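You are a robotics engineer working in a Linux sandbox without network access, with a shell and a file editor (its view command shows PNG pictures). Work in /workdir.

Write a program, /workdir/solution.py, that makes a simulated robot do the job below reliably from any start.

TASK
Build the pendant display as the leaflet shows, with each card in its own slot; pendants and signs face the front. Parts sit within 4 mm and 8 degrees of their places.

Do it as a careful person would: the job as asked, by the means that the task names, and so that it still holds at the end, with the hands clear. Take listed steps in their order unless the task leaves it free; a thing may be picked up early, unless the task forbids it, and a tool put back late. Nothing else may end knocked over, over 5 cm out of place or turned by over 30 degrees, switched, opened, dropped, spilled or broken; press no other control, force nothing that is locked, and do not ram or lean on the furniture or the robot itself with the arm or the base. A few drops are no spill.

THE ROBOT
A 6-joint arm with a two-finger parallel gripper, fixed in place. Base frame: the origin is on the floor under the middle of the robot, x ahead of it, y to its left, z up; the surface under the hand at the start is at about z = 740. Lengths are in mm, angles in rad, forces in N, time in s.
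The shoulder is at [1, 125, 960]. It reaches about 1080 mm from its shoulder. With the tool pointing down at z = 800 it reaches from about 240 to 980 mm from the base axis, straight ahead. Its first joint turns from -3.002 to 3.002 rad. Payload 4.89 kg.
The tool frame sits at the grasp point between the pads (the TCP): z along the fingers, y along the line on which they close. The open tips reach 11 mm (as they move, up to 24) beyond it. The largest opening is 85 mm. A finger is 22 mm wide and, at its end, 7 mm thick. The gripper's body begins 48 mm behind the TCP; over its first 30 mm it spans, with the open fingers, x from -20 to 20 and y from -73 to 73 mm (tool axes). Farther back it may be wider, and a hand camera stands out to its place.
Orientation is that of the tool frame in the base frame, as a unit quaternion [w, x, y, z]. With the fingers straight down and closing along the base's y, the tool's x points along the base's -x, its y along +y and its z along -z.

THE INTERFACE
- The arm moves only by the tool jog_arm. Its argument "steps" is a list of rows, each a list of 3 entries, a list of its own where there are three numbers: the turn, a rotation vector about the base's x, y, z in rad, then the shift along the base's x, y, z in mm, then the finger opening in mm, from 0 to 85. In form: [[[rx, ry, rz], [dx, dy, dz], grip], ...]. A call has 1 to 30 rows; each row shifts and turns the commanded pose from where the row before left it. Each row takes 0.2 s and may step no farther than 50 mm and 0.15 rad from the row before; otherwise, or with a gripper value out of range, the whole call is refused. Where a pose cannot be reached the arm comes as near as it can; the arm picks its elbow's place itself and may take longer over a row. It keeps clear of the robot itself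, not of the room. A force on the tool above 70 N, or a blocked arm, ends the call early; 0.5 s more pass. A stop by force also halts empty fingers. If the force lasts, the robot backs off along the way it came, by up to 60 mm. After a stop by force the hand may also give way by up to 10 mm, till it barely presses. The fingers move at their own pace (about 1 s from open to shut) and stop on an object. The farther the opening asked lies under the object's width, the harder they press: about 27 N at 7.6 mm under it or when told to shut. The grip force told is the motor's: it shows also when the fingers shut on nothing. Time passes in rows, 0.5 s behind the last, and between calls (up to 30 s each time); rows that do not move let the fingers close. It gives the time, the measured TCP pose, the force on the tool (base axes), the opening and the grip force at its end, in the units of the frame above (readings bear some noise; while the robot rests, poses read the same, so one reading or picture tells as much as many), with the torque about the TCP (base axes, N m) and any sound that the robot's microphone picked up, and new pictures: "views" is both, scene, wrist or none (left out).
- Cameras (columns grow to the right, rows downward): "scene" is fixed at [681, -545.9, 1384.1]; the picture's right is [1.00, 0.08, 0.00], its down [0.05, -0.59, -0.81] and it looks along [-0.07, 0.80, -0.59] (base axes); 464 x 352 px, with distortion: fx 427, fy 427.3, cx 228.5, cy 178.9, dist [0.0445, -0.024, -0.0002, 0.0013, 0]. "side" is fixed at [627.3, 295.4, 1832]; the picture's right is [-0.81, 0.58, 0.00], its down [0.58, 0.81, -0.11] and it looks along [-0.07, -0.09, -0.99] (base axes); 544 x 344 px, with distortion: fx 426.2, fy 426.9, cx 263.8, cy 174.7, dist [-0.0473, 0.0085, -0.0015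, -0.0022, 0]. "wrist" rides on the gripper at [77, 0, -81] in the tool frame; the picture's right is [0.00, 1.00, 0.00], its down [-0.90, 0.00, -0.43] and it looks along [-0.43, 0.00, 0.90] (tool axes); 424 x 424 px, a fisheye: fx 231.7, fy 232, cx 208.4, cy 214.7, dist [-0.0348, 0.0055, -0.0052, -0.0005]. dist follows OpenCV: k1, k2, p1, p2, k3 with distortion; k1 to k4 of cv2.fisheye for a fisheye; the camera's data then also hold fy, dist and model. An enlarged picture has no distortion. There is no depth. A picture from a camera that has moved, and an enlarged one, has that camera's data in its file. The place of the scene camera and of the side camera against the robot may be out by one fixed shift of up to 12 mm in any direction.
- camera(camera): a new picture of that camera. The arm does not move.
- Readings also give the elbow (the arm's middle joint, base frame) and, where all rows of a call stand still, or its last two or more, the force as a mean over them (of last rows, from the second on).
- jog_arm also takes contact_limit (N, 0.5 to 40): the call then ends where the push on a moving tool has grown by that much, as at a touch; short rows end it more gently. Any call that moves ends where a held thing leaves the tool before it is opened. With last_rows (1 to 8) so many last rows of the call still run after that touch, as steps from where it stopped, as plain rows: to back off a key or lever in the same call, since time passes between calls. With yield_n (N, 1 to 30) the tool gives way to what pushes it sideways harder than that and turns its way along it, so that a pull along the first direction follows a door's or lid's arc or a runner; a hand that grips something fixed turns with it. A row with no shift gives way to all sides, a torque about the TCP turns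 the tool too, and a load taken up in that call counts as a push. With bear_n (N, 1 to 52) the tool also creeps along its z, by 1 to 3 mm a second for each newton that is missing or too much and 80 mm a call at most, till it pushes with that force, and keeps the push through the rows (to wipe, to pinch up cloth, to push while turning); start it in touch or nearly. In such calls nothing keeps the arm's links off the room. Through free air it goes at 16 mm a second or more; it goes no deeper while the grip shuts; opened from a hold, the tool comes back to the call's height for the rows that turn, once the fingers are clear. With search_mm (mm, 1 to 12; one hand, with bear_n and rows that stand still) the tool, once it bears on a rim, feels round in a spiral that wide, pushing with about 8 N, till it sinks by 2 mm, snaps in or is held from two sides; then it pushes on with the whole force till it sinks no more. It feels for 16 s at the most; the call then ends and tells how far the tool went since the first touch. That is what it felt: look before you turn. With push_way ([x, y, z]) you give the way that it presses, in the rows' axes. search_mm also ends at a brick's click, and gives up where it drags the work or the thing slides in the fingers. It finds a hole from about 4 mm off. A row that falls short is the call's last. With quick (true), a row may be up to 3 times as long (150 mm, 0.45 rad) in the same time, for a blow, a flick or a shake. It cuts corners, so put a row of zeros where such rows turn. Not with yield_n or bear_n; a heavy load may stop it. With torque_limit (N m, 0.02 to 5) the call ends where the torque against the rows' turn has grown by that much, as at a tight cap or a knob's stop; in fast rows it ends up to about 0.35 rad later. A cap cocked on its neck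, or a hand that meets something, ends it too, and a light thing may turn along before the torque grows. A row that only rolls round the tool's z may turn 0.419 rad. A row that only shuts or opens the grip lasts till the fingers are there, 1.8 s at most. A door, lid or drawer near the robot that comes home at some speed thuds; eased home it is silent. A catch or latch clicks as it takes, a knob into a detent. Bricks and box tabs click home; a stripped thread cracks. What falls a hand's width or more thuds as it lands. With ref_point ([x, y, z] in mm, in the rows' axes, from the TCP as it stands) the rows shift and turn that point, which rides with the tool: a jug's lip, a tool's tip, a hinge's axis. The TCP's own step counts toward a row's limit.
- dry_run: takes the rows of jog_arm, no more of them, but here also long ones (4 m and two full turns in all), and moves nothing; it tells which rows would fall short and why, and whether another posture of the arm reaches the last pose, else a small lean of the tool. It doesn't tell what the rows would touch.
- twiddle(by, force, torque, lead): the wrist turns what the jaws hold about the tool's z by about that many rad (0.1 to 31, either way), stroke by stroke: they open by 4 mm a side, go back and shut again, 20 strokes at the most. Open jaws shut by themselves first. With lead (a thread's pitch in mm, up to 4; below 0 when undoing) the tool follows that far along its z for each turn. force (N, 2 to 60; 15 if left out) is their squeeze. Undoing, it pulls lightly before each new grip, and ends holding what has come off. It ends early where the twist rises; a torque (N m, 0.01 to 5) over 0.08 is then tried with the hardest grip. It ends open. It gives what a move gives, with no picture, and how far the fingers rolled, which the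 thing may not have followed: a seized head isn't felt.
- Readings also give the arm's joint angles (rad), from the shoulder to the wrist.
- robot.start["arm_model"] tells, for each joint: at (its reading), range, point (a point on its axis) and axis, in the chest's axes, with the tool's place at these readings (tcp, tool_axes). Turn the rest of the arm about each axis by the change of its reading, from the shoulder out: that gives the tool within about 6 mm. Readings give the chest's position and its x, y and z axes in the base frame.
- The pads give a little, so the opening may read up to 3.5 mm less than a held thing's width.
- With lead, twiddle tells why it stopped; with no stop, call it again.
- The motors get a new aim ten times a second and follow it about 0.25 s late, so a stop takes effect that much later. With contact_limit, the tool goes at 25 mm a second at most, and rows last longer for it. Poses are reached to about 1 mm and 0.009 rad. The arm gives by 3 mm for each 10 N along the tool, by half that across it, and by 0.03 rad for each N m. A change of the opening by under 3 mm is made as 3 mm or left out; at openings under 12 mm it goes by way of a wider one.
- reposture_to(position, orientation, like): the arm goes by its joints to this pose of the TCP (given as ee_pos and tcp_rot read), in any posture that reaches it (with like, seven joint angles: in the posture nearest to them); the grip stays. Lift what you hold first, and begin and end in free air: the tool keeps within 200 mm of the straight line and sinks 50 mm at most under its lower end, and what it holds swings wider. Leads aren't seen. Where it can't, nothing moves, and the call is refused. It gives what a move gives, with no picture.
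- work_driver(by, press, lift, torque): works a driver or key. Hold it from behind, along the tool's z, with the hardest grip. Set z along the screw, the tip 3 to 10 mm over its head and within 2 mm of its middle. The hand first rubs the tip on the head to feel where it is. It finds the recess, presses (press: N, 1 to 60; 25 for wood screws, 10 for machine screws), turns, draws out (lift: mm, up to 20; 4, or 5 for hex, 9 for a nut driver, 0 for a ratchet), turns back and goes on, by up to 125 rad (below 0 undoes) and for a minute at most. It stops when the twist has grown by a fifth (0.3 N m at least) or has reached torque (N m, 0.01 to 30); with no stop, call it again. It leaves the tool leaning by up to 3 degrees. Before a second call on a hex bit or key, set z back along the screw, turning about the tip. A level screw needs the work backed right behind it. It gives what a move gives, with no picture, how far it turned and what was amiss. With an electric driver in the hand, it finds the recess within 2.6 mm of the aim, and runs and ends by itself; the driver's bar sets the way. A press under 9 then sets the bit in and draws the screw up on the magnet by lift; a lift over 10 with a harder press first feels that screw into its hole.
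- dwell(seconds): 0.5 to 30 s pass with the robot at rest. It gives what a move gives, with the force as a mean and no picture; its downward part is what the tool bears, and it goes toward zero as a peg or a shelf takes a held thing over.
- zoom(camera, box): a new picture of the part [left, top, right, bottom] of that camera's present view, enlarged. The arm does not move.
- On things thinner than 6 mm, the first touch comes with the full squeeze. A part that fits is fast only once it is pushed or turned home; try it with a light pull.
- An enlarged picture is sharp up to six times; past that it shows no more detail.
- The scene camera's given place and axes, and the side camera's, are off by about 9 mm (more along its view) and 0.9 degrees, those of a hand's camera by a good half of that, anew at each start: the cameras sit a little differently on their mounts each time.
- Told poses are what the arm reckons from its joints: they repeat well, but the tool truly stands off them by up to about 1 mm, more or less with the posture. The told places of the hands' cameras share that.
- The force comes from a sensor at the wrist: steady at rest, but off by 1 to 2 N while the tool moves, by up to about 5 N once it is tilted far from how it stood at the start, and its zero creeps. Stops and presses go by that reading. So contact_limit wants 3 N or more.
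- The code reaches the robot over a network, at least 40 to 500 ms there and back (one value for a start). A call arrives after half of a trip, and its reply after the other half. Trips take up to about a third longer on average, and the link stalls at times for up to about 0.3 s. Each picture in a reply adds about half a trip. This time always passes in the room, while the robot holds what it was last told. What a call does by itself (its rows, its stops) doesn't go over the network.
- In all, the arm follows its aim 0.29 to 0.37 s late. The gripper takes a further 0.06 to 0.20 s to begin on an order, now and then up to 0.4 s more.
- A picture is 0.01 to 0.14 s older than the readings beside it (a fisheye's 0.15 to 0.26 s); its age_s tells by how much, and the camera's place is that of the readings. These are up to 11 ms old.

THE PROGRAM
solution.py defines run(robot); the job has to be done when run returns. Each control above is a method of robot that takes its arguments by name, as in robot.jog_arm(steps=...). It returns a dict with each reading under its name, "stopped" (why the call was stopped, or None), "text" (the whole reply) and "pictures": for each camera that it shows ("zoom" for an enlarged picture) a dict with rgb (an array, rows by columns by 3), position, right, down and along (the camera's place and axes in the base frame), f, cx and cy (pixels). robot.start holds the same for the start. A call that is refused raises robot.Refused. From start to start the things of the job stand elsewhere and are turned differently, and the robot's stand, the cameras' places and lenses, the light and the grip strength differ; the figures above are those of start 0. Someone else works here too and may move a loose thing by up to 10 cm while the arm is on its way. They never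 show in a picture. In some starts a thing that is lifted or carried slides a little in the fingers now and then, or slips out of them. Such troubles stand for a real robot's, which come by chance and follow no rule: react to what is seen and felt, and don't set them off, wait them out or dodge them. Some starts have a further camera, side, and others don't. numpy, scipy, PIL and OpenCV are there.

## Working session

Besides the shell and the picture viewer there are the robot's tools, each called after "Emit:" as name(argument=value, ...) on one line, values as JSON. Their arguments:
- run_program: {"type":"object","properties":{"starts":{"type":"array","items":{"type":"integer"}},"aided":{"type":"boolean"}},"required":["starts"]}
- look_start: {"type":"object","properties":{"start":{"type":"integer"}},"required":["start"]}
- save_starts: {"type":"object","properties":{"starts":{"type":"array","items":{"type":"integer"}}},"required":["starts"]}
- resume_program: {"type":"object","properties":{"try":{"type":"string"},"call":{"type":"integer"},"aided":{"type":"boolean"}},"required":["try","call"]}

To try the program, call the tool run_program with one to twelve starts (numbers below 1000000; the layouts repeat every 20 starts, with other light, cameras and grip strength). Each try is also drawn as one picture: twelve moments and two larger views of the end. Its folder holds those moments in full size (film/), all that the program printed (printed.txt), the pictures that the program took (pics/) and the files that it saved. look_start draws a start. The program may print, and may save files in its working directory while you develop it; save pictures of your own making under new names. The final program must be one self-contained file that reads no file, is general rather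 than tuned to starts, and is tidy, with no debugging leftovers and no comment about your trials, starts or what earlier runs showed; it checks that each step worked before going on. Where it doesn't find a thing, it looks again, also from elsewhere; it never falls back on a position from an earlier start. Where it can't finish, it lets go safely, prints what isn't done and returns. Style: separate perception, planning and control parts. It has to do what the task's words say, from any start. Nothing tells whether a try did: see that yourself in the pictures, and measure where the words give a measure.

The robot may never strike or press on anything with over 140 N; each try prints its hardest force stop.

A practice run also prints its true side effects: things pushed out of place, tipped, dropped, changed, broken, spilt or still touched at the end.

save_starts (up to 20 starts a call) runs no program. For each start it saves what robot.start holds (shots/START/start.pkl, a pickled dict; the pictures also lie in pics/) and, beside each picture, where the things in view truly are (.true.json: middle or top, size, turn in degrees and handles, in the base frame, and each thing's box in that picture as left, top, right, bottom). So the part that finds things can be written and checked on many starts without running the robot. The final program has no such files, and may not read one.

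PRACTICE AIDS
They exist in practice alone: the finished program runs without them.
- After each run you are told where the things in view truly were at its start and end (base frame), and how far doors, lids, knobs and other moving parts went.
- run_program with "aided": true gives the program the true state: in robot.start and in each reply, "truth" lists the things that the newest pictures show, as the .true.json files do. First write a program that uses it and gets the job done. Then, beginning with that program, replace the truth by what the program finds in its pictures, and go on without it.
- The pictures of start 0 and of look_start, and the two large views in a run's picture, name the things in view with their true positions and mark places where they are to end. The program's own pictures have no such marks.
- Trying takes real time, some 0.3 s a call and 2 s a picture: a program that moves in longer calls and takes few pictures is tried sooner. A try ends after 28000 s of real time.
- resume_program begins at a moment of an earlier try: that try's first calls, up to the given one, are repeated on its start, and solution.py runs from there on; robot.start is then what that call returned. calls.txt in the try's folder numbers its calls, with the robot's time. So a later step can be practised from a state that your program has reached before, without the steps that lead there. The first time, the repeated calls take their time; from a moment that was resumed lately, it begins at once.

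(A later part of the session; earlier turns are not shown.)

```bash
cd /workdir && cat src/10_geometry.py src/20_models.py src/25_leaflet.py
```

```text
"""Builds the pendant display as its leaflet shows.

The hand camera is calibrated on the display's base, and models of the parts are fitted to the edges in
its pictures. Each part is located just before it is gripped, measured again in the hand together with its
seat, lowered under a force limit and checked once it has been let go.

Parts: geometry, models, perception, planning, control, and the job that ties them together.
"""

import collections
import functools
import itertools

import cv2
import numpy as np
from scipy.optimize import least_squares, linear_sum_assignment
from scipy.spatial.transform import Rotation

# ======================================================================
# Geometry (mm, rad; poses are 4 x 4 matrices)
# ======================================================================

DEG = np.pi / 180
UP = np.array([0.0, 0.0, 1.0])
CORNERS = np.array(list(itertools.product((-1.0, 1.0), repeat=3)))


def pose(position=(0, 0, 0), turn=(0, 0, 0)):
    """The pose with this position and this rotation vector."""
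    result = np.eye(4)
    result[:3, :3] = cv2.Rodrigues(np.array(turn, float))[0]
    result[:3, 3] = position
    return result


def shift(x=0.0, y=0.0, z=0.0):
    return pose((x, y, z))


def spin(x=0.0, y=0.0, z=0.0):
    return pose(turn=(x, y, z))


def turn_of(matrix):
    return Rotation.from_matrix(matrix[:3, :3]).as_rotvec()


def twist(frame):
    """Position and rotation vector of a pose, as six numbers."""
    return np.r_[frame[:3, 3], turn_of(frame)]


def inverse(frame):
    return np.linalg.inv(frame)


def apply(frame, points):
    return np.asarray(points, float) @ frame[:3, :3].T + frame[:3, 3]


def unit(vectors):
    return vectors / (np.linalg.norm(vectors, axis=-1, keepdims=True) + 1e-12)


def wrap(angle):
    return (angle + np.pi) % (2 * np.pi) - np.pi


def heading(frame):
    """The direction of a pose's x axis, seen from above."""
    return bearing(frame[:3, 0])


def bearing(vector):
    return np.arctan2(vector[1], vector[0])


def level(position, direction):
    return pose(position, (0, 0, direction))


def step_between(a, b):
    """Shift and turn, in the room's axes, that lead from one pose to another."""
    return np.r_[b[:3, 3] - a[:3, 3], turn_of(b[:3, :3] @ a[:3, :3].T)]


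def stepped(frame, step):
    result = spin(*step[3:]) @ frame
    result[:3, 3] = frame[:3, 3] + step[:3]
    return result


def box(x, y, z):
    """A box as the map from the cube [-1, 1]^3; each side is a range, or a number for plus and minus that."""
    low, high = np.array([(-r, r) if np.isscalar(r) else sorted(r) for r in (x, y, z)], float).T
    return shift(*(low + high) / 2) @ np.diag(np.r_[(high - low) / 2, 1])


def bar(a, b, width, radius):
    """A box round the line between two points of the y-z plane."""
    way = np.subtract(b, a)
    return pose((0, *a), (np.arctan2(way[1], way[0]), 0, 0)) @ box(width, (0, np.hypot(*way)), radius)


def corners_of(boxes):
    return np.einsum("nij,kj->nki", boxes[:, :3, :3], CORNERS) + boxes[:, None, :3, 3]


def rays_hit(origin, ends, boxes, skin=0.2):
    """Which straight lines from origin to ends pass through one of the boxes, deeper than its skin."""
    back = np.linalg.inv(boxes)
    limits = 1 - skin / np.linalg.norm(boxes[:, :3, :3], axis=1)
    start = back[:, :3, :3] @ origin + back[:, :3, 3]
    way = np.einsum("nij,pj->pni", back[:, :3, :3], ends - origin) + 1e-12
    first, second = (-limits - start) / way, (limits - start) / way
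    enter, leave = np.minimum(first, second).max(2), np.maximum(first, second).min(2)
    return ((enter < leave) & (leave > 0) & (enter < 1)).any(1)


def clearance(first, second, enough=40.0):
    """The least gap between two sets of boxes by separating axes, up to enough; below zero they overlap."""
    spans = [np.abs(boxes[:, :3, :3]).sum(2) for boxes in (first, second)]
    apart = np.abs(first[:, None, :3, 3] - second[None, :, :3, 3]) - spans[0][:, None] - spans[1][None]
    i, j = np.nonzero(apart.max(2) < enough)
    if not len(i):
        return enough
    a, b = first[i, :3, :3].transpose(0, 2, 1), second[j, :3, :3].transpose(0, 2, 1)
    crossed = np.cross(unit(a)[:, :, None], unit(b)[:, None]).reshape(-1, 9, 3)
    axes = unit(np.concatenate([a, b, crossed + 1e-7], 1))
    gaps = np.abs(np.einsum("nki,ni->nk", axes, first[i, :3, 3] - second[j, :3, 3]))
    gaps -= np.abs(axes @ np.concatenate([a, b], 1).transpose(0, 2, 1)).sum(2)
    return min(gaps.max(1).min(), enough)


# ======================================================================
# Models. A part's origin is the middle of its underside, x runs along
# its long side, y towards its back and z up.
# ======================================================================

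def loop(corners):
    corners = [np.array(c, float) for c in corners]
    return list(zip(corners, corners[1:] + corners[:1]))


def rim(x, y, z, at=(0, 0)):
    """The outline of a level rectangle with these half sizes."""
    return loop([(at[0] + a * x, at[1] + b * y, z) for a, b in ((-1, -1), (1, -1), (1, 1), (-1, 1))])


def circle(radius, at, corners=10):
    return [(at[0] + radius * np.cos(a), at[1] + radius * np.sin(a)) for a in np.arange(corners) * 2 * np.pi / corners]


def plate(outline, half):
    """The edges of an upright plate with this outline in x and z."""
    faces = [edge for y in (-half, half) for edge in loop([(x, y, z) for x, z in outline])]
    return faces + [((x, -half, z), (x, half, z)) for x, z in outline]


def rounded_plate(x, half, height, radius):
    """The edges of an upright rectangular plate with rounded corners."""
    cut = 0.3 * radius
    right = [(x - radius, 0), (x - cut, cut), (x, radius), (x, height - radius), (x - cut, height - cut),
             (x - radius, height)]
    outline = right + [(-a, b) for a, b in reversed(right)]
    return plate(outline, half)[:24] + [((a, -half, b), (a, half, b)) for a, b in outline[1::3]]


def spots(xs, ys, z):
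    return np.array([(x, y, z) for x in np.atleast_1d(xs) for y in np.atleast_1d(ys)], float)


def face_spots(xs, heights, y):
    return spots(xs, heights, y)[:, [0, 2, 1]]


class Shape:
    """A part's solid boxes, and the points along its edges that pictures are searched for.

    rods are round bars, seen by their flanks; sunk edges lie in a recess of the top;
    marks are spots on a pattern that tells the part's front and top from its other faces.
    """

    def __init__(self, boxes, edges, spacing, rods=(), sunk=(), marks=None):
        self.boxes, self.marks = np.array(boxes), marks
        self.corners = corners_of(self.boxes).reshape(-1, 3)
        self.low, self.high = self.corners.min(0), self.corners.max(0)
        self.middle, self.half = (self.low + self.high) / 2, (self.high - self.low) / 2
        lines = [(a, b, 0.0, 0.0) for a, b in edges]
        lines += [(a, b, side * radius, 0.0) for a, b, radius in rods for side in (-1, 1)]
        lines += [(a, b, 0.0, BOARD - a[2]) for a, b in sunk]
        rows = []
        for a, b, radius, depth in lines:
            a, b = np.array(a, float), np.array(b, float)
            length = np.linalg.norm(b - a)
            count = max(round(length / spacing), min(round(length / 1.2), 3), 1)
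            rows += [np.r_[a + (b - a) * (i + 0.5) / count, (b - a) / length, radius, depth] for i in range(count)]
        rows = np.array(rows).reshape(-1, 8)
        self.points, self.tangents, self.radii, self.depths = rows[:, :3], rows[:, 3:6], rows[:, 6], rows[:, 7]


def figure(y, *outlines):
    """Outlines in x and z that stand out this far from the middle of a card."""
    return Shape(CARD.boxes, [edge for outline in outlines for edge in loop([(x, y, z) for x, z in outline])], 2.5)


TABLE_HEIGHT = 740.0                                    # roughly; it is measured at each start
BOARD = 18.0                                            # thickness of base, tray, rack and rails
GROOVE, NAME_SLOT, SOCKET = 10.0, 10.0, 14.0             # depths: for the sides, the nameplate, all other slots
GROOVE_X, GROOVE_Y, NAME_SLOT_Y = 130.0, 15.0, -68.0
STEPS = ((-46.0, 24.0), (-10.0, 46.0), (26.0, 68.0))    # a side's pegs: place along it, height of the step
PEG = 12.5
FORK_X, FORK_FLOOR, FORK_TOP = 54.0, 110.0, 132.0
NOTCH = 8.0                                             # the header's notches sit astride the forks' floors
SLOT_X = (-90.0, -30.0, 30.0, 90.0)
RACK_SLOTS = [(x, y) for y in (-62.0, -10.0, 42.0, 94.0) for x in (-72.0, 0.0, 72.0)]
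TRAY_SLOTS, LONG_SLOT_Y = ((-76.0, -52.0), (76.0, -52.0)), -103.0

BASE = Shape([box(145, 85, (0, BOARD))], rim(145, 85, BOARD) + rim(145, 85, 0), 5,
             sunk=[e for x in (-GROOVE_X, GROOVE_X) for e in rim(6.3, 62.3, BOARD - 1.3, (x, GROOVE_Y))]
             + rim(50.5, 1.8, BOARD - 1.3, (0, NAME_SLOT_Y)))
SIDE = Shape([box(62, 6, (0, 24)), box((-26, 62), 6, (0, 46)), box((10, 62), 6, (0, 68)), box((46, 62), 6, (0, 110)),
              box((46, 51.7), 6, (0, 132)), box((56.3, 62), 6, (0, 132))],
             plate([(-62, 0), (-62, 24), (-26, 24), (-26, 46), (10, 46), (10, 68), (46, 68), (46, 132), (50.4, 132),
                    (51.7, 130.5), (51.7, 110), (56.3, 110), (56.3, 130.5), (57.6, 132), (62, 132), (62, 0)], 6), 3,
             rods=[((x, 0, z + 1), (x, 0, z + 9), 2.5) for x, z in STEPS])
RAIL = Shape([box(140, 12, (0, BOARD))],
             plate([(-140, 0), (-140, BOARD), (140, BOARD), (140, 0)], 12)
             + [e for x in (-120, 120) for e in loop([(x, -12, 0), (x, -12, BOARD), (x, 12, BOARD), (x, 12, 0)])]
             + [e for x in (-GROOVE_X, GROOVE_X) for e in loop([(*p, BOARD) for p in circle(3.2, (x, 0))])], 4,
             sunk=[e for x in SLOT_X for e in rim(22.3, 1.4, BOARD - 1.6, (x, 0))],
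             marks=spots(np.add.outer(SLOT_X, (-10, 10)).ravel(), (-6, 0, 6), BOARD))
HEADER = Shape([box(142, 2, (0, 58))], rounded_plate(142, 2, 58, 3), 4, marks=face_spots(np.arange(-90, 90, 3), 41, -2))
NAMEPLATE = Shape([box(50, 1.5, (0, 32))], plate([(-50, 0), (-50, 32), (50, 32), (50, 0)], 1.5), 2.5,
                  marks=face_spots(np.linspace(-32, 32, 15), (22.5, 26.5, 30), -1.5))
CARD = Shape([box(22, 1, (0, 62))], rounded_plate(22, 1, 62, 2.5), 3)
PENDANTS = {"ring": figure(-2.6, circle(13, (0, 33), 18), circle(8, (0, 33), 14)),
            "round": figure(-4.1, circle(13, (0, 33), 18), circle(11, (0, 33), 16)),
            "diamond": figure(-2.8, [(0, 48), (12, 33), (0, 18), (-12, 33)]),
            "bar": figure(-2.3, [(-5, 47.5), (5, 47.5), (5, 18.5), (-5, 18.5)])}
BAIL = figure(-2.5, circle(2.6, (0, 48.7), 20))
TRAY = Shape([box(155, 122, (0, BOARD))], rim(155, 122, BOARD) + rim(155, 122, 0), 6,
             sunk=[e for slot in TRAY_SLOTS for e in rim(62.3, 6.3, BOARD - 1.3, slot)]
             + rim(142.5, 2.3, BOARD - 1.3, (0, LONG_SLOT_Y)))
RACK = Shape([box(110, 132, (0, BOARD))], rim(110, 132, BOARD) + rim(110, 132, 0), 5,
             sunk=[e for slot in RACK_SLOTS for e in rim(22.3, 1.4, BOARD - 1.6, slot)])
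LEAFLET = Shape([box(213, (0, 60), (0, 304))], loop([(-213, 0, 0), (213, 0, 0), (213, 0, 304), (-213, 0, 304)]), 8)
PLATES = (CARD, NAMEPLATE, HEADER)
LEAFLET_LEAN = spin(x=-31 * DEG)
FLIPS = [spin(*np.pi * axis) for axis in np.eye(4)[:, :3]]  # the turns that leave a box's outline as it is

CAMERA_IN_TOOL = pose((77, 0, -82), (0, -25.4 * DEG, 0)) @ spin(z=np.pi / 2)
POINTING_DOWN = spin(y=np.pi)


def fingertip(opening):
    """How far the fingertips reach beyond the tool's origin."""
    return np.sqrt(57.5 ** 2 - (opening / 2 - 5.5) ** 2) - 33.2


def finger_boxes(opening):
    """Both fingers with their linkages, in the tool's frame."""
    half, tip = opening / 2, fingertip(opening)
    crank = 0.8 * (1 - opening / 85) - 0.12
    pivot, knuckle = (half + 7.7, tip - 44.5), (half + 27, tip - 50.5)
    elbow = (33 + 32 * np.cos(crank), -84 + 32 * np.sin(crank))
    finger = np.array([box(11, (half, half + 7), (tip - 38, tip)),
                       box(11, (half + 6, half + 12), (tip - 38, tip - 11)),
                       bar((half + 7, tip - 42), (half + 29, tip - 49), 11, 5.5),
                       bar(np.add(knuckle, (-2, 3)), np.add(elbow, (2, -3)), 13, 6.5),
                       bar(np.add(pivot, (0, 5)), (13, -78), 19.5, 6.5),
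                       bar(elbow, (30, -84), 13, 8)])
    return np.concatenate([finger, spin(z=np.pi) @ finger])


def hand_boxes(opening):
    """The whole hand with its camera, in the tool's frame."""
    return np.concatenate([finger_boxes(opening), [box(20, 32, (-78, -48)), box(40, 44, (-150, -76)),
                                                   box((30, 120), 22, (-125, -70)), box((-66, -30), 30, (-150, -88)),
                                                   box(48, 48, (-300, -140))]])


class Body:
    """A thing in the room, with its pose as far as it is known; likely is a pose that tells its way round."""

    def __init__(self, name, shape, frame=None):
        self.name, self.shape, self.pose, self.likely = name, shape, frame, frame

    @property
    def boxes(self):
        return self.pose @ self.shape.boxes

    @property
    def corners(self):
        return apply(self.pose, self.shape.corners)

    @property
    def middle(self):
        return apply(self.pose, self.shape.middle)

    def at(self, frame):
        return Body(self.name, self.shape, frame)

    def turned(self, turn):
        """Its pose after a turn about its own middle."""
        return self.pose @ shift(*self.shape.middle) @ turn @ shift(*-self.shape.middle)

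    def distance_to(self, frame):
        """How far the corner that is farthest from its place in that pose would have to go."""
        return np.linalg.norm(self.corners - apply(frame, self.shape.corners), axis=1).max()


def stood(shape, turn):
    """The pose of a part that is turned like this, with its middle over the origin and its lowest point there."""
    frame = turn @ shift(*-shape.middle)
    return shift(z=-apply(frame, shape.corners)[:, 2].min()) @ frame


def joined(bodies, origin):
    """Bodies that move as one, about this origin."""
    shape = Shape(inverse(origin) @ boxes_of(bodies), (), 1)
    frames = [inverse(origin) @ body.pose for body in bodies]
    shape.middle = np.zeros(3)
    shape.points = np.concatenate([apply(frame, b.shape.points) for frame, b in zip(frames, bodies)])
    shape.tangents = np.concatenate([b.shape.tangents @ frame[:3, :3].T for frame, b in zip(frames, bodies)])
    shape.radii = np.concatenate([body.shape.radii for body in bodies])
    shape.depths = np.concatenate([body.shape.depths for body in bodies])
    return Body(bodies[0].name, shape, origin)


def boxes_of(bodies):
    return np.concatenate([body.boxes for body in bodies])


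# ======================================================================
# The leaflet: which part goes where, in the order of its steps
# ======================================================================

CARD_ROWS = (("top", "black", ("ring", "diamond", "round", "bar")),
             ("middle", "teal", ("bar", "ring", "diamond", "round")),
             ("bottom", "white", ("round", "bar", "ring", "diamond")))


class Place:
    """Where a part can be set down: its pose on a board, and how deep it engages there.

    Where the hand can't take the part all the way, short leads from there to the pose in which it is let go.
    """

    steepest = 66 * DEG     # how far the tool may lean

    def __init__(self, board, frame, depth=0.0, short=np.eye(4), cost=0.0):
        self.board, self.frame, self.depth, self.short, self.cost = board, frame, depth, short, cost
        self.leeway = max(depth - 4.5, 0.4 * depth)     # a part that stops no higher than this is in

    @property
    def pose(self):
        return self.board.pose @ self.frame

    @property
    def handover(self):
        return self.pose @ self.short

    @property
    def way(self):
        """The line along which the part comes down."""
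        return UP


class Seat(Place):
    """A part's place in the display, where other seats' parts may carry it.

    Where the hand has no room to set it upright, the part goes in leaning forward and only part of the way.
    """

    def __init__(self, name, kind, base, frame, depth, carriers=(), lean=0.0):
        engaged = min(depth, 5.5) if lean else depth
        super().__init__(base, frame, engaged, shift(z=depth - engaged + 2) @ spin(x=lean) @ shift(z=-2))
        self.name, self.kind, self.carriers, self.part = name, kind, carriers, None
        self.steepest = (50 if kind.endswith("card") else 25) * DEG

    @property
    def pose(self):
        """Where the part belongs, going by how its carriers truly stand."""
        frames = [seat.part.pose @ inverse(seat.frame) for seat in self.carriers] or [self.board.pose]
        left, right = apply(frames[0] @ self.frame, (-GROOVE_X, 0, 0)), apply(frames[-1] @ self.frame, (GROOVE_X, 0, 0))
        middle = np.r_[(left + right)[:2] / 2, (self.board.pose @ self.frame)[2, 3]]
        return level(middle, bearing(right - left))

    @property
    def way(self):
        return self.handover[:3, 2]

    @property
    def ready(self):
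        """Whether the seat is empty and its carriers are in place."""
        return not self.part and all(seat.part for seat in self.carriers)

    def takes(self, part):
        """Notes whether a part, as it has been seen, sits in this seat, and tells so. A rail may lie either way round."""
        goal = part.at(self.pose)
        if part.shape is RAIL and part.pose[:3, 0] @ goal.pose[:3, 0] < 0:
            part.pose = part.turned(spin(z=np.pi))
        near = np.linalg.norm(part.middle - goal.middle) < (3.8 if part.shape in PLATES else 2.8)
        straight = np.linalg.norm(step_between(part.pose, goal.pose)[3:]) < (7.8 if part.shape in PLATES else 1.5) * DEG
        self.part = part if part.name == self.kind and near and straight else None
        if self.part:
            play = 0.7 * (part.shape is RAIL)
            part.pose = goal.pose @ shift(np.clip((inverse(goal.pose) @ part.pose)[0, 3], -play, play))
        return self.part is part


def leaflet_seats(base):
    foot = BOARD - GROOVE
    sides = [Seat(name + " side", "side", base, level((x, GROOVE_Y, foot), np.pi / 2), GROOVE)
             for name, x in (("left", -GROOVE_X), ("right", GROOVE_X))]
    rails = {name: Seat(name + " rail", "rail", base, shift(0, GROOVE_Y + y, foot + z), PEG, sides)
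             for name, (y, z) in zip(("bottom", "middle", "top"), STEPS)}
    cards = [Seat(f"{colour} {pendant} card", f"{colour} {pendant} card", base,
                  rails[row].frame @ shift(x, 0, BOARD - SOCKET), SOCKET, [rails[row]])
             for row, colour, pendants in CARD_ROWS for x, pendant in zip(SLOT_X, pendants)]
    header = Seat("header", "header", base, shift(0, GROOVE_Y + FORK_X, foot + FORK_FLOOR - NOTCH),
                  FORK_TOP - FORK_FLOOR + NOTCH, sides)
    header.leeway = NOTCH - 4.5
    nameplate = Seat("nameplate", "nameplate", base, shift(0, NAME_SLOT_Y, BOARD - NAME_SLOT), NAME_SLOT, lean=9 * DEG)
    return sides + list(rails.values()) + cards + [header, nameplate]


class World:
    """What stands where, as last seen. A thing that has not been found has no pose."""

    def __init__(self):
        self.table = TABLE_HEIGHT
        self.base, self.tray, self.rack = self.boards = Body("base", BASE), Body("tray", TRAY), Body("rack", RACK)
        self.leaflet = Body("leaflet", LEAFLET)
        self.parts = []
        self.seats = leaflet_seats(self.base)

    def forget(self):
        self.parts = []
        for body in self.bodies():
            body.pose = None

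    @property
    def built(self):
        return [seat.part for seat in self.seats if seat.part]

    @property
    def loose(self):
        return [part for part in self.parts if part.pose is not None and part not in self.built]

    def bodies(self, without=()):
        return [b for b in [*self.boards, self.leaflet, *self.parts] if b.pose is not None and b not in without]

    def board_under(self, part):
        """The board that a part's middle is over, if any."""
        for board in self.boards:
            if (np.abs(apply(inverse(board.pose), part.middle)[:2]) < board.shape.half[:2]).all():
                return board
        return None

    def riders(self, board, without=()):
        return [part for part in self.bodies(without) if part in self.parts and self.board_under(part) is board]

    def slot_of(self, part):
        """The pose on the rack of a card that stands in one of its slots, whichever way round; else None."""
        frames = [shift(*slot, BOARD - SOCKET) @ stood(CARD, flip) for slot in RACK_SLOTS for flip in FLIPS]
        frame = min(frames, key=lambda frame: part.distance_to(self.rack.pose @ frame))
        return frame if part.shape is CARD and part.distance_to(self.rack.pose @ frame) < 11 else None

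    def put(self, part, frame):
        """Notes where a loose part has been seen, which may be in a slot of the rack or in its seat."""
        seen = part.at(frame)
        slot, sunk = self.slot_of(seen), self.table + BOARD * bool(self.board_under(seen)) - seen.corners[:, 2].min()
        part.pose = part.likely = shift(z=sunk * (0 < sunk < 3)) @ frame if slot is None else self.rack.pose @ slot
        any(seat.takes(part) for seat in self.seats if seat.ready and seat.kind == part.name)

    def unseat(self, part):
        for seat in self.seats:
            seat.part = None if seat.part is part else seat.part

    def in_the_way(self, part):
        """Whether a loose part lies where the display is built."""
        return clearance(part.boxes, self.base.pose @ box(145, 85, (BOARD + 8, 200))[None]) < 0

    def ceiling(self, without=()):
        return max(body.corners[:, 2].max() for body in self.bodies([self.leaflet, *without]))

    def obstacles(self, without=(), floor=0.0):
        """The boxes of all things, and one for everything up to floor above the table."""
        slab = box(3000, 3000, (self.table - 100, self.table + floor))
        return np.concatenate([slab[None]] + [body.boxes for body in self.bodies(without)])
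```

```bash
cd /workdir && cat src/50_control.py src/55_survey.py
```

```text
# ======================================================================
# Control: the robot's calls, in terms of poses
# ======================================================================

PLAY = np.array([0.8, 0.8, 0.8, 0.006, 0.006, 0.006])   # how far the arm may rest from its aim


class Trouble(Exception):
    """A step did not go as planned."""


class Slip(Trouble):
    """The held part has left the fingers."""


class Arm:
    """Moves the tool through poses and takes pictures with the hand's camera."""

    def __init__(self, robot):
        self.robot, self.reading = robot, robot.start
        self.chain = Chain(robot.start)
        self.grip = min(robot.start["opening"], 85.0)
        self.mount, self.bias = np.eye(4), np.zeros(6)
        self.held_width = 0.0
        self.wide = self.view(robot.start["pictures"]["wrist"])
        self.aim = self.tool

    @property
    def read_tool(self):
        w, x, y, z = self.reading["tcp_rot"]
        return pose(self.reading["ee_pos"], Rotation.from_quat([x, y, z, w]).as_rotvec())

    @property
    def tool(self):
        """The tool's pose, in keeping with the camera places that the pictures tell."""
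        return stepped(self.read_tool, self.bias)

    @property
    def joints(self):
        return np.array(self.reading["joint angles"])[self.chain.live]

    @property
    def opening(self):
        return float(np.clip(max(self.reading["opening"], self.held_width), 0, 85))

    @property
    def force(self):
        return np.array(self.reading["force"])

    def follow(self, poses, rest=1, **options):
        """Goes through the poses; gives the reason if the robot stopped on the way."""
        rows, last = [], self.aim
        for frame in list(poses) + [poses[-1]] * rest:
            step = step_between(last, frame)
            rows.append([step[3:].tolist(), step[:3].tolist(), float(self.grip)])
            last = frame
        for first in range(0, len(rows), 30):
            self.reading = self.robot.jog_arm(steps=rows[first:first + 30], **options)
            stop = self.reading["stopped"]
            if stop:
                note("STOP", stop[:58], self.force)  # dev
                break
        error = step_between(last, self.tool) * (np.linalg.norm(self.force) < 3)
        self.aim = self.stopped_aim(self.aim, last) if stop else stepped(last, error - np.clip(error, -PLAY, PLAY))
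        if self.held_width and ("left the tool" in (stop or "") or not self.holds(self.held_width)):
            raise Slip("the part slipped out of the fingers")
        return stop

    def holds(self, width):
        """Whether the shut fingers have something that wide between them."""
        return max(width - 5, 0.4 * width) < self.reading["opening"] < width + 3

    def stopped_aim(self, start, end):
        """After a touch the robot's aim stays on the line it was following; after other stops it is the tool."""
        if "on the row's line" not in self.reading["stopped"]:
            return self.tool
        way = step_between(start, end)
        return stepped(start, way * (step_between(start, self.tool)[:3] @ way[:3]) / (way[:3] @ way[:3] + 1e-9))

    def feel_to(self, goal, stride, limit):
        """Goes straight to a pose, and stops where the tool is pushed back."""
        return self.follow(line(self.aim, goal, stride), contact_limit=limit)

        self.grip = opening
        return self.follow([self.aim], rest=2)

    def view(self, picture):
        view = View(picture, self.mount, self.opening)
        self.bias = step_between(self.read_tool, view.tool)
        return view

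    def photo(self):
        """The hand camera's whole picture."""
        return self.view(self.robot.camera(camera="wrist")["pictures"]["wrist"])

    def close_up(self, points):
        """An enlarged picture of the part of the view that holds these points."""
        pixels = self.wide.lens(apply(inverse(self.tool @ CAMERA_IN_TOOL @ self.mount), points))
        pixels = np.clip(pixels, 0, self.wide.size)
        low, high = pixels.min(0), pixels.max(0)
        half = np.clip((high - low).max() / 2 + 8, 36, 125)
        middle = np.clip((low + high) / 2, half, self.wide.size - half)
        frame = [float(v) for v in np.r_[middle - half, middle + half]]
        return self.view(self.robot.zoom(camera="wrist", box=frame)["pictures"]["zoom"])

    def look(self, points):
        """Pictures of these points from where the hand is."""
        view = self.close_up(points)
        pixels = view.project(points)
        return [view] + ([self.photo()] if ((pixels < -20) | (pixels > view.size + 20)).any() else [])


class Pilot(Arm):
    """Takes the hand, and what it holds, through the room as it is known. A floor is a least height to keep."""

    def __init__(self, robot, world):
        super().__init__(robot)
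        self.world = world
        self.held = self.grasp = None

    def moving_boxes(self):
        hand = hand_boxes(max(self.grip, self.opening))
        return np.concatenate([hand, inverse(self.grasp) @ self.held.shape.boxes]) if self.held else hand

    def route_to(self, goal, floor):
        obstacles, floor = self.world.obstacles([self.held], 25), self.world.table + floor
        return plan_route(self.chain, self.joints, self.aim, goal, self.moving_boxes(), obstacles, floor)

    def fly(self, route):
        stop = self.follow(route)
        if stop:
            raise Trouble(f"the arm was stopped on its way ({stop})")

    def travel_over(self, goal):
        """Goes to a pose above the goal, if need be by way of the open air nearer to the shoulder.

        What it holds is carried low; the empty hand stays over everything.
        """
        floors = [self.world.ceiling() - self.world.table] * (not self.held) + [25.0]
        for frame in (self.aim, goal, None):
            route = next(filter(None, (self.route_to(goal, floor) for floor in floors)), None)
            if route:
                return self.fly(route)
            if frame is not None:
                note("DETOUR")  # dev
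                self.visit(detours(self.chain, frame, self.world.ceiling([self.held])), floors[0])
        raise Trouble("there is no free way for the arm")

    def visit(self, goals, floor):
        """Goes to the first of these poses that is free and within reach. Tells whether there was one."""
        obstacles = self.world.obstacles([self.held], min(floor, 150))
        for goal in goals:
            route = clearance(goal @ self.moving_boxes(), obstacles) > 10 and self.route_to(goal, floor)
            if route:
                self.fly(route + line(route[-1], goal))
                return True
        return False

    def look_at(self, target, direction, slant, distance, floor=60.0, low=0):
        """Turns the camera on a point, from about that direction. Tells whether it could."""
        return self.visit([gaze(target, direction + turn, (slant + more) * DEG, distance + back, low * DEG)
                           for back in (0, 70) for turn in (0, -0.4, 0.4, -0.8, 0.8) for more in (0, 12, -12)], floor)


# ======================================================================
# Perception: where to look, at the start and whenever something is amiss
# ======================================================================

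class Surveyor:
    """Keeps the world up to date, moving the camera as needed."""

    def __init__(self, pilot, world, scene_picture):
        self.pilot, self.world = pilot, world
        origin, sight = np.array(scene_picture["position"]), np.array(scene_picture["along"])
        self.centre = origin + sight * (TABLE_HEIGHT - origin[2]) / sight[2]

    def pictures(self, target, looks, floor, points=None, low=0):
        """One picture, enlarged if points are given, for each (direction, slant, distance) within reach."""
        return [self.pilot.photo() if points is None else self.pilot.close_up(points)
                for look in looks if self.pilot.look_at(target, *look, floor, low)]

    # ---- finding everything

    def survey(self):
        """Finds all things. Where one is missing, it looks again from other places."""
        for turn in (0.0, 0.45, -0.45):
            self.world.forget()
            try:
                return self.survey_from(turn)
            except Trouble as trouble:
                print(f"Looking again: {trouble}.")
        raise Trouble("not all parts could be found")

    def survey_from(self, turn):
        pilot, world = self.pilot, self.world
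        outward = bearing(self.centre)
        sideways = np.array([-np.sin(outward), np.cos(outward), 0])
        wide = [view for offset in (300, 0, -300)
                for view in self.pictures(self.centre + offset * sideways, [(outward + turn, 25, 470)], 280)]
        if not wide:
            raise Trouble("the table is out of reach")
        self.find_boards(wide, world.boards)
        base = world.base
        looks = [(bearing(base.middle) + turn + side * DEG, slant, 370) for side, slant in ((-95, 12), (95, 20), (0, 42))]
        close = self.pictures(base.middle, looks, 190, base.corners)
        wide.append(pilot.photo())
        if len(close) < 2:
            raise Trouble("the base is out of reach")
        pilot.mount = calibrate(close, base)
        note("mount", twist(pilot.mount), [round(support([v], base, ()), 2) for v in close])  # dev
        if support(close, base, ()) < 0.5:
            raise Trouble("the base is not to be seen")
        world.table = base.pose[2, 3]
        for view in wide:
            view.mount = pilot.mount
        top = self.find_boards(wide, [world.tray, world.rack])
        world.leaflet.pose = top.find(LEAFLET_CLUES, world.table, FULL_TURN)[0][1] @ LEAFLET_LEAN
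        wide += self.pictures(world.tray.middle, [(bearing(world.tray.middle) + turn, 10, 360)], 190)
        self.read_tray(wide)
        rails = find_rails(wide + close, TopView(wide, self.centre, 600), world.bodies(), world.table, 3)
        if len(rails) < 3:
            raise Trouble("a rail is missing")
        world.parts += rails
        self.read_rack(wide)
        self.calibrate_closely(close)
        for rail in rails:
            note("rail pattern", pattern(wide, rail, world.bodies()))  # dev
            if (rail.pose[2, 2] < 0.99 or pattern(wide, rail, world.bodies()) < 0.05) and not self.examine(rail):
                raise Trouble("a rail is missing")

    def find_boards(self, views, boards):
        top = TopView(views, self.centre, 600)
        for board in boards:
            board.pose = top.find(BOARD_CLUES[board.name], self.world.table, HALF_TURN)[0][1]
        return top

    def read_board(self, views, board, contents, reach, play):
        """Finds which way round a board stands, by the parts (name, shape, pose on it) that it should hold.

        The board may be off by reach, and each part on it by play.
        """
        def parts_at(frame):
            return [Body(name, shape, frame @ place) for name, shape, place in contents]

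        scene, fits = self.world.bodies([board]), []
        for frame in (board.pose, board.pose @ spin(z=np.pi)):
            group = joined([board.at(frame)] + parts_at(frame), frame)
            search(views, group, scene, resting(group, reach, 0, 0, 0.06), 3.5)
            guess = board.at(group.pose)
            locate(views, guess, scene + parts_at(guess.pose), 5)
            parts = parts_at(guess.pose)
            fits.append((np.mean([locate(views, part, [guess] + parts, play) for part in parts]), guess.pose, parts))
        fit, board.pose, parts = max(fits, key=lambda fit: fit[0])
        note(board.name, [round(fit[0], 2) for fit in fits])  # dev
        if fit < 0.45:
            raise Trouble(f"the {board.name} does not hold its parts")
        self.world.parts += parts
        return parts

    def read_tray(self, views):
        sides = [("side", SIDE, shift(*slot, BOARD - SOCKET)) for slot in TRAY_SLOTS]
        header = "header", HEADER, level((0, LONG_SLOT_Y, BOARD - SOCKET), np.pi)
        self.read_board(views, self.world.tray, sides + [header], 30, 4)

    def read_rack(self, views):
        rack = self.world.rack
        contents = [("card", CARD, shift(*slot, BOARD - SOCKET)) for slot in RACK_SLOTS]
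        contents.append(("nameplate", NAMEPLATE, shift(0, -110.5, 17)))
        *cards, _ = parts = self.read_board(views, rack, contents, 7, 0)
        fronts = []
        for side in (0, 0.25, -0.25):
            fronts += self.pictures(apply(rack.pose, (0, 16, 35)), [(heading(rack.pose) + np.pi / 2 + side, 38, 330)],
                                    60, apply(rack.pose, spots((-105, 105), (-120, 110), 50)))
            for part in parts:
                locate(fronts + views, part, self.world.bodies())
            if fronts and name_cards(fronts, cards, views[1].table_colour) == 0:
                return
        if not fronts:
            raise Trouble("the cards can't be seen from their front")

    def calibrate_closely(self, views):
        """Looks at one spot of the base from as near as the work is done, from all sides."""
        pilot, world, base = self.pilot, self.world, self.world.base
        others = boxes_of(world.bodies([base]))
        x = max((-1, 1), key=lambda x: clearance(base.pose @ box((60 * x, 145 * x), 85, (20, 150))[None], others, 200))
        spot = apply(base.pose, (95 * x, -45, BOARD))
        for turn in np.arange(4) * np.pi / 2:
            if pilot.visit([tool_pose(spot + z * UP, heading(base.pose) + turn) for z in (75, 100, 130)], 25):
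                views.append(pilot.close_up(spot + CORNERS * (60, 60, 0)))
        pilot.mount = adjust_mount(views, pilot.mount, base, world.bodies())
        note("mount", twist(pilot.mount), [round(support([v], base, world.bodies()), 2) for v in views])  # dev
        for body in world.bodies([base]):
            body.pose = shift(z=base.pose[2, 3] - world.table) @ body.pose
        world.table = base.pose[2, 3]

    # ---- measuring from where the hand is

    def fit_board(self, views, board, reach, least=0.5):
        """Fits a board within reach of its place and takes what is on it along. Gives its support, if over least."""
        world = self.world
        riders = world.riders(board, [self.pilot.held])
        members = [board] + [part for part in riders if reach > 20 or part in world.built and part.shape not in PLATES]
        group, scene = joined(members, board.pose), world.bodies(members + riders * (reach > 20))
        for spread, turn, cell in ((reach, 0.6, 5.0),) * (reach > 20) + ((min(reach, 6), 0.04, 1.0),) * (reach > 0):
            search(views, group, scene, resting(group, spread, 0, 0, turn), cell)
        refine(views, {group: resting(group, 2.0, 0.4, 1e-5, 0.02)}, scene)
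        fit, move = support(views, group, scene), group.pose @ inverse(board.pose)
        note(board.name, round(fit, 2), twist(inverse(board.pose) @ group.pose))  # dev
        if fit <= least:
            return 0.0
        for body in [board] + riders:
            body.pose = move @ body.pose
        return fit

    def fit_loose(self, part, reach):
        """Fits a part that is about to be gripped; a card in the rack is found by its slot. Tells whether it is there."""
        world, slot = self.world, self.world.slot_of(part)
        if slot is None:
            return locate(self.pilot.look(part.corners), part, world.bodies(), reach * (part.shape is not CARD)) > 0.45
        found = self.fit_board(self.pilot.look(part.middle + CORNERS * (45, 45, 30)), world.rack, reach)
        part.pose = world.rack.pose @ slot
        return found

    def fit_held(self, views, grasp, regular):
        """Finds how the held part sits in the fingers: as they took it by that grasp, unless it has clearly slid."""
        def fit(drop, spans, freedom):
            group = joined([part], pads)
            group.pose = pads @ shift(z=drop)
            search(views, group, scene, np.array(spans), 1.2)
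            refine(views, {group: freedom}, scene)
            note("held", round(support(views, group, scene), 2), twist(inverse(pads) @ group.pose))  # dev
            return support(views, group, scene), group.pose

        pilot, part = self.pilot, self.pilot.held
        part.pose = pilot.tool @ inverse(grasp)
        pads, scene = pilot.tool @ shift(z=fingertip(pilot.opening) - 4), self.world.bodies([part])
        tight, loose = (1, 0.4, 1, 0.004, 0.008, 0.004), (1.5, 0.4, 1.5, 0.004, 0.03, 0.004)
        found, frame = fit(0, np.zeros(6), SLACK[part.shape]) if regular else fit(0, (3, 0, 3, 0, 0, 0), tight)
        if found < 0.8 and not (regular and part.shape in (CARD, NAMEPLATE)):
            better, slid = fit(6, (4, 0, 13, 0, 0.1 if regular else 0.2, 0), loose)
            frame = slid if better > found + (0.02 if part.shape is RAIL else 0.2) else frame
        part.pose = frame @ inverse(pads) @ part.pose
        pilot.grasp = inverse(part.pose) @ pilot.tool

    # ---- checking, and looking again

    def inspect(self, seats):
        """Looks at filled seats from the display's front, and empties those whose part is not right."""
        world = self.world
        points = np.concatenate([seat.part.at(seat.pose).corners for seat in seats])
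        middle = (points.min(0) + points.max(0)) / 2
        aside = -0.8 * np.sign(seats[0].frame[0, 3]) if seats[0].kind == "side" else 0.3
        look = heading(world.base.pose) + np.pi / 2 + aside, 42, 200 + 0.4 * np.linalg.norm(np.ptp(points, axis=0))
        views = self.pictures(middle, [look], 60, np.r_[points, middle + CORNERS * (55, 55, 10)], low=14)
        self.fit_board(views, world.base, 3)
        for seat, part in [(seat, seat.part) for seat in seats]:
            part.pose = part.likely = seat.pose
            fit = fit_seated(views, part, world.bodies())
            note("SEATED", seat.name, round(fit, 2), twist(inverse(seat.pose) @ part.pose))  # dev
            if fit < 0.45 or part.shape is not SIDE and pattern(views, part, world.bodies()) < 0 or not seat.takes(part):
                seat.part, part.pose = None, seat.pose
                self.seek(part, [seat.pose])

    def seek(self, part, hints=()):
        """Makes sure of where a part is: where it is thought to be, or else wherever it can be found."""
        if not self.examine(part):
            self.find_again(part, hints)

    def examine(self, part):
        """Looks closely at a part from both sides and finds which way round it is. Tells whether it is there."""
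        across = part.pose[:3, 1 if abs(part.pose[2, 1]) < 0.7 else 2]
        looks = [(bearing(across) + turn + 0.35, 38, 230 + 0.5 * part.shape.half.max()) for turn in (0, np.pi)]
        views = self.pictures(part.middle, looks, 100, np.r_[part.corners, part.middle + CORNERS * 45], low=14)
        if len(views) < 2:
            views += self.pictures(part.middle, [(bearing(part.middle), 10, 300)], 100, part.corners, low=14)
        scene, fits = self.world.bodies([part]), []
        for quarter in range(2 if part.shape is RAIL else 1):
            guess = part.at(part.turned(spin(x=quarter * np.pi / 2)))
            search(views, guess, scene, np.array([4, 4, 4, 0.13 * (part.shape is CARD), 0, 0]), 2.0)
            fits.append((settle(views, guess, scene), guess))
        fit, guess = max(fits, key=lambda fit: fit[0])
        note("examine", part.name, [round(f[0], 2) for f in fits], twist(inverse(part.pose) @ guess.pose))  # dev
        found = fit > 0.55 and orient(views, guess, scene, part.likely)
        if found:
            self.world.put(part, guess.pose)
        return found

    def refit(self, views):
        """Brings the boards and the loose rails up to date, in case they have been moved."""
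        world = self.world
        for board in world.boards:
            if sum(view.shows(view.project(board.middle)) for view in views) > 1:
                fit = self.fit_board(views, board, 6)
                if fit < 0.65:
                    self.fit_board(views, board, 110, max(fit, 0.5))
        for rail in world.loose:
            if rail.shape is RAIL and rail is not self.pilot.held:
                guess = rail.at(rail.pose)
                if locate(views, guess, world.bodies([rail]), 14) > max(0.6, support(views, rail, world.bodies()) + 0.1):
                    rail.pose = guess.pose

    def look_round(self, target, turns, span=0.0):
        """Whole pictures of a place from several sides, and, if a span is given, enlarged ones of that much round it."""
        target, whole, enlarged = np.r_[target[:2], self.world.table + 15], [], []
        for turn, slant in turns:
            if self.pilot.look_at(target, bearing(target) + turn * DEG, slant, 330, 190, 14):
                whole.append(self.pilot.photo())
                if span:
                    enlarged.append(self.pilot.close_up(target + 20 * UP + CORNERS * (span, span, 20)))
                    enlarged[-1].borrow_table_colour(whole[-1])
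        self.refit(whole)
        return whole, enlarged

    def find_again(self, part, hints=()):
        """Finds a part that is not where it should be, looking from ever more sides. hints are likely poses."""
        last, views, wrong = part.at(part.likely if part.pose is None else part.pose), [], []
        for spread, turns in ((60, ((-100, 30), (0, 0), (0, 35), (100, 30))), (90, ((-50, 40), (50, 40), (180, 20))),
                              (140, ((-140, 35), (140, 35), (20, 10)))):
            part.pose = None
            whole, enlarged = self.look_round(last.middle, turns, 1.3 * spread * (part.shape.half.max() < 100))
            views = views[-2:] + whole
            for pictures, reach in ((enlarged, 0.7 * spread), (views, spread), (views, 0)):
                if len(pictures) < 2:
                    continue
                part.pose = None
                if reach:
                    guesses = Hunt(pictures, last, self.world.bodies(), self.world.table, reach).run(hints)
                guess = next((g for g in guesses if all(g.distance_to(frame) > 10 for frame in wrong)), guesses[0])
                part.pose, part.likely = guess.pose, last.pose
                if self.examine(part):
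                    return
                wrong += map(guess.turned, FLIPS)
        part.pose = None
```

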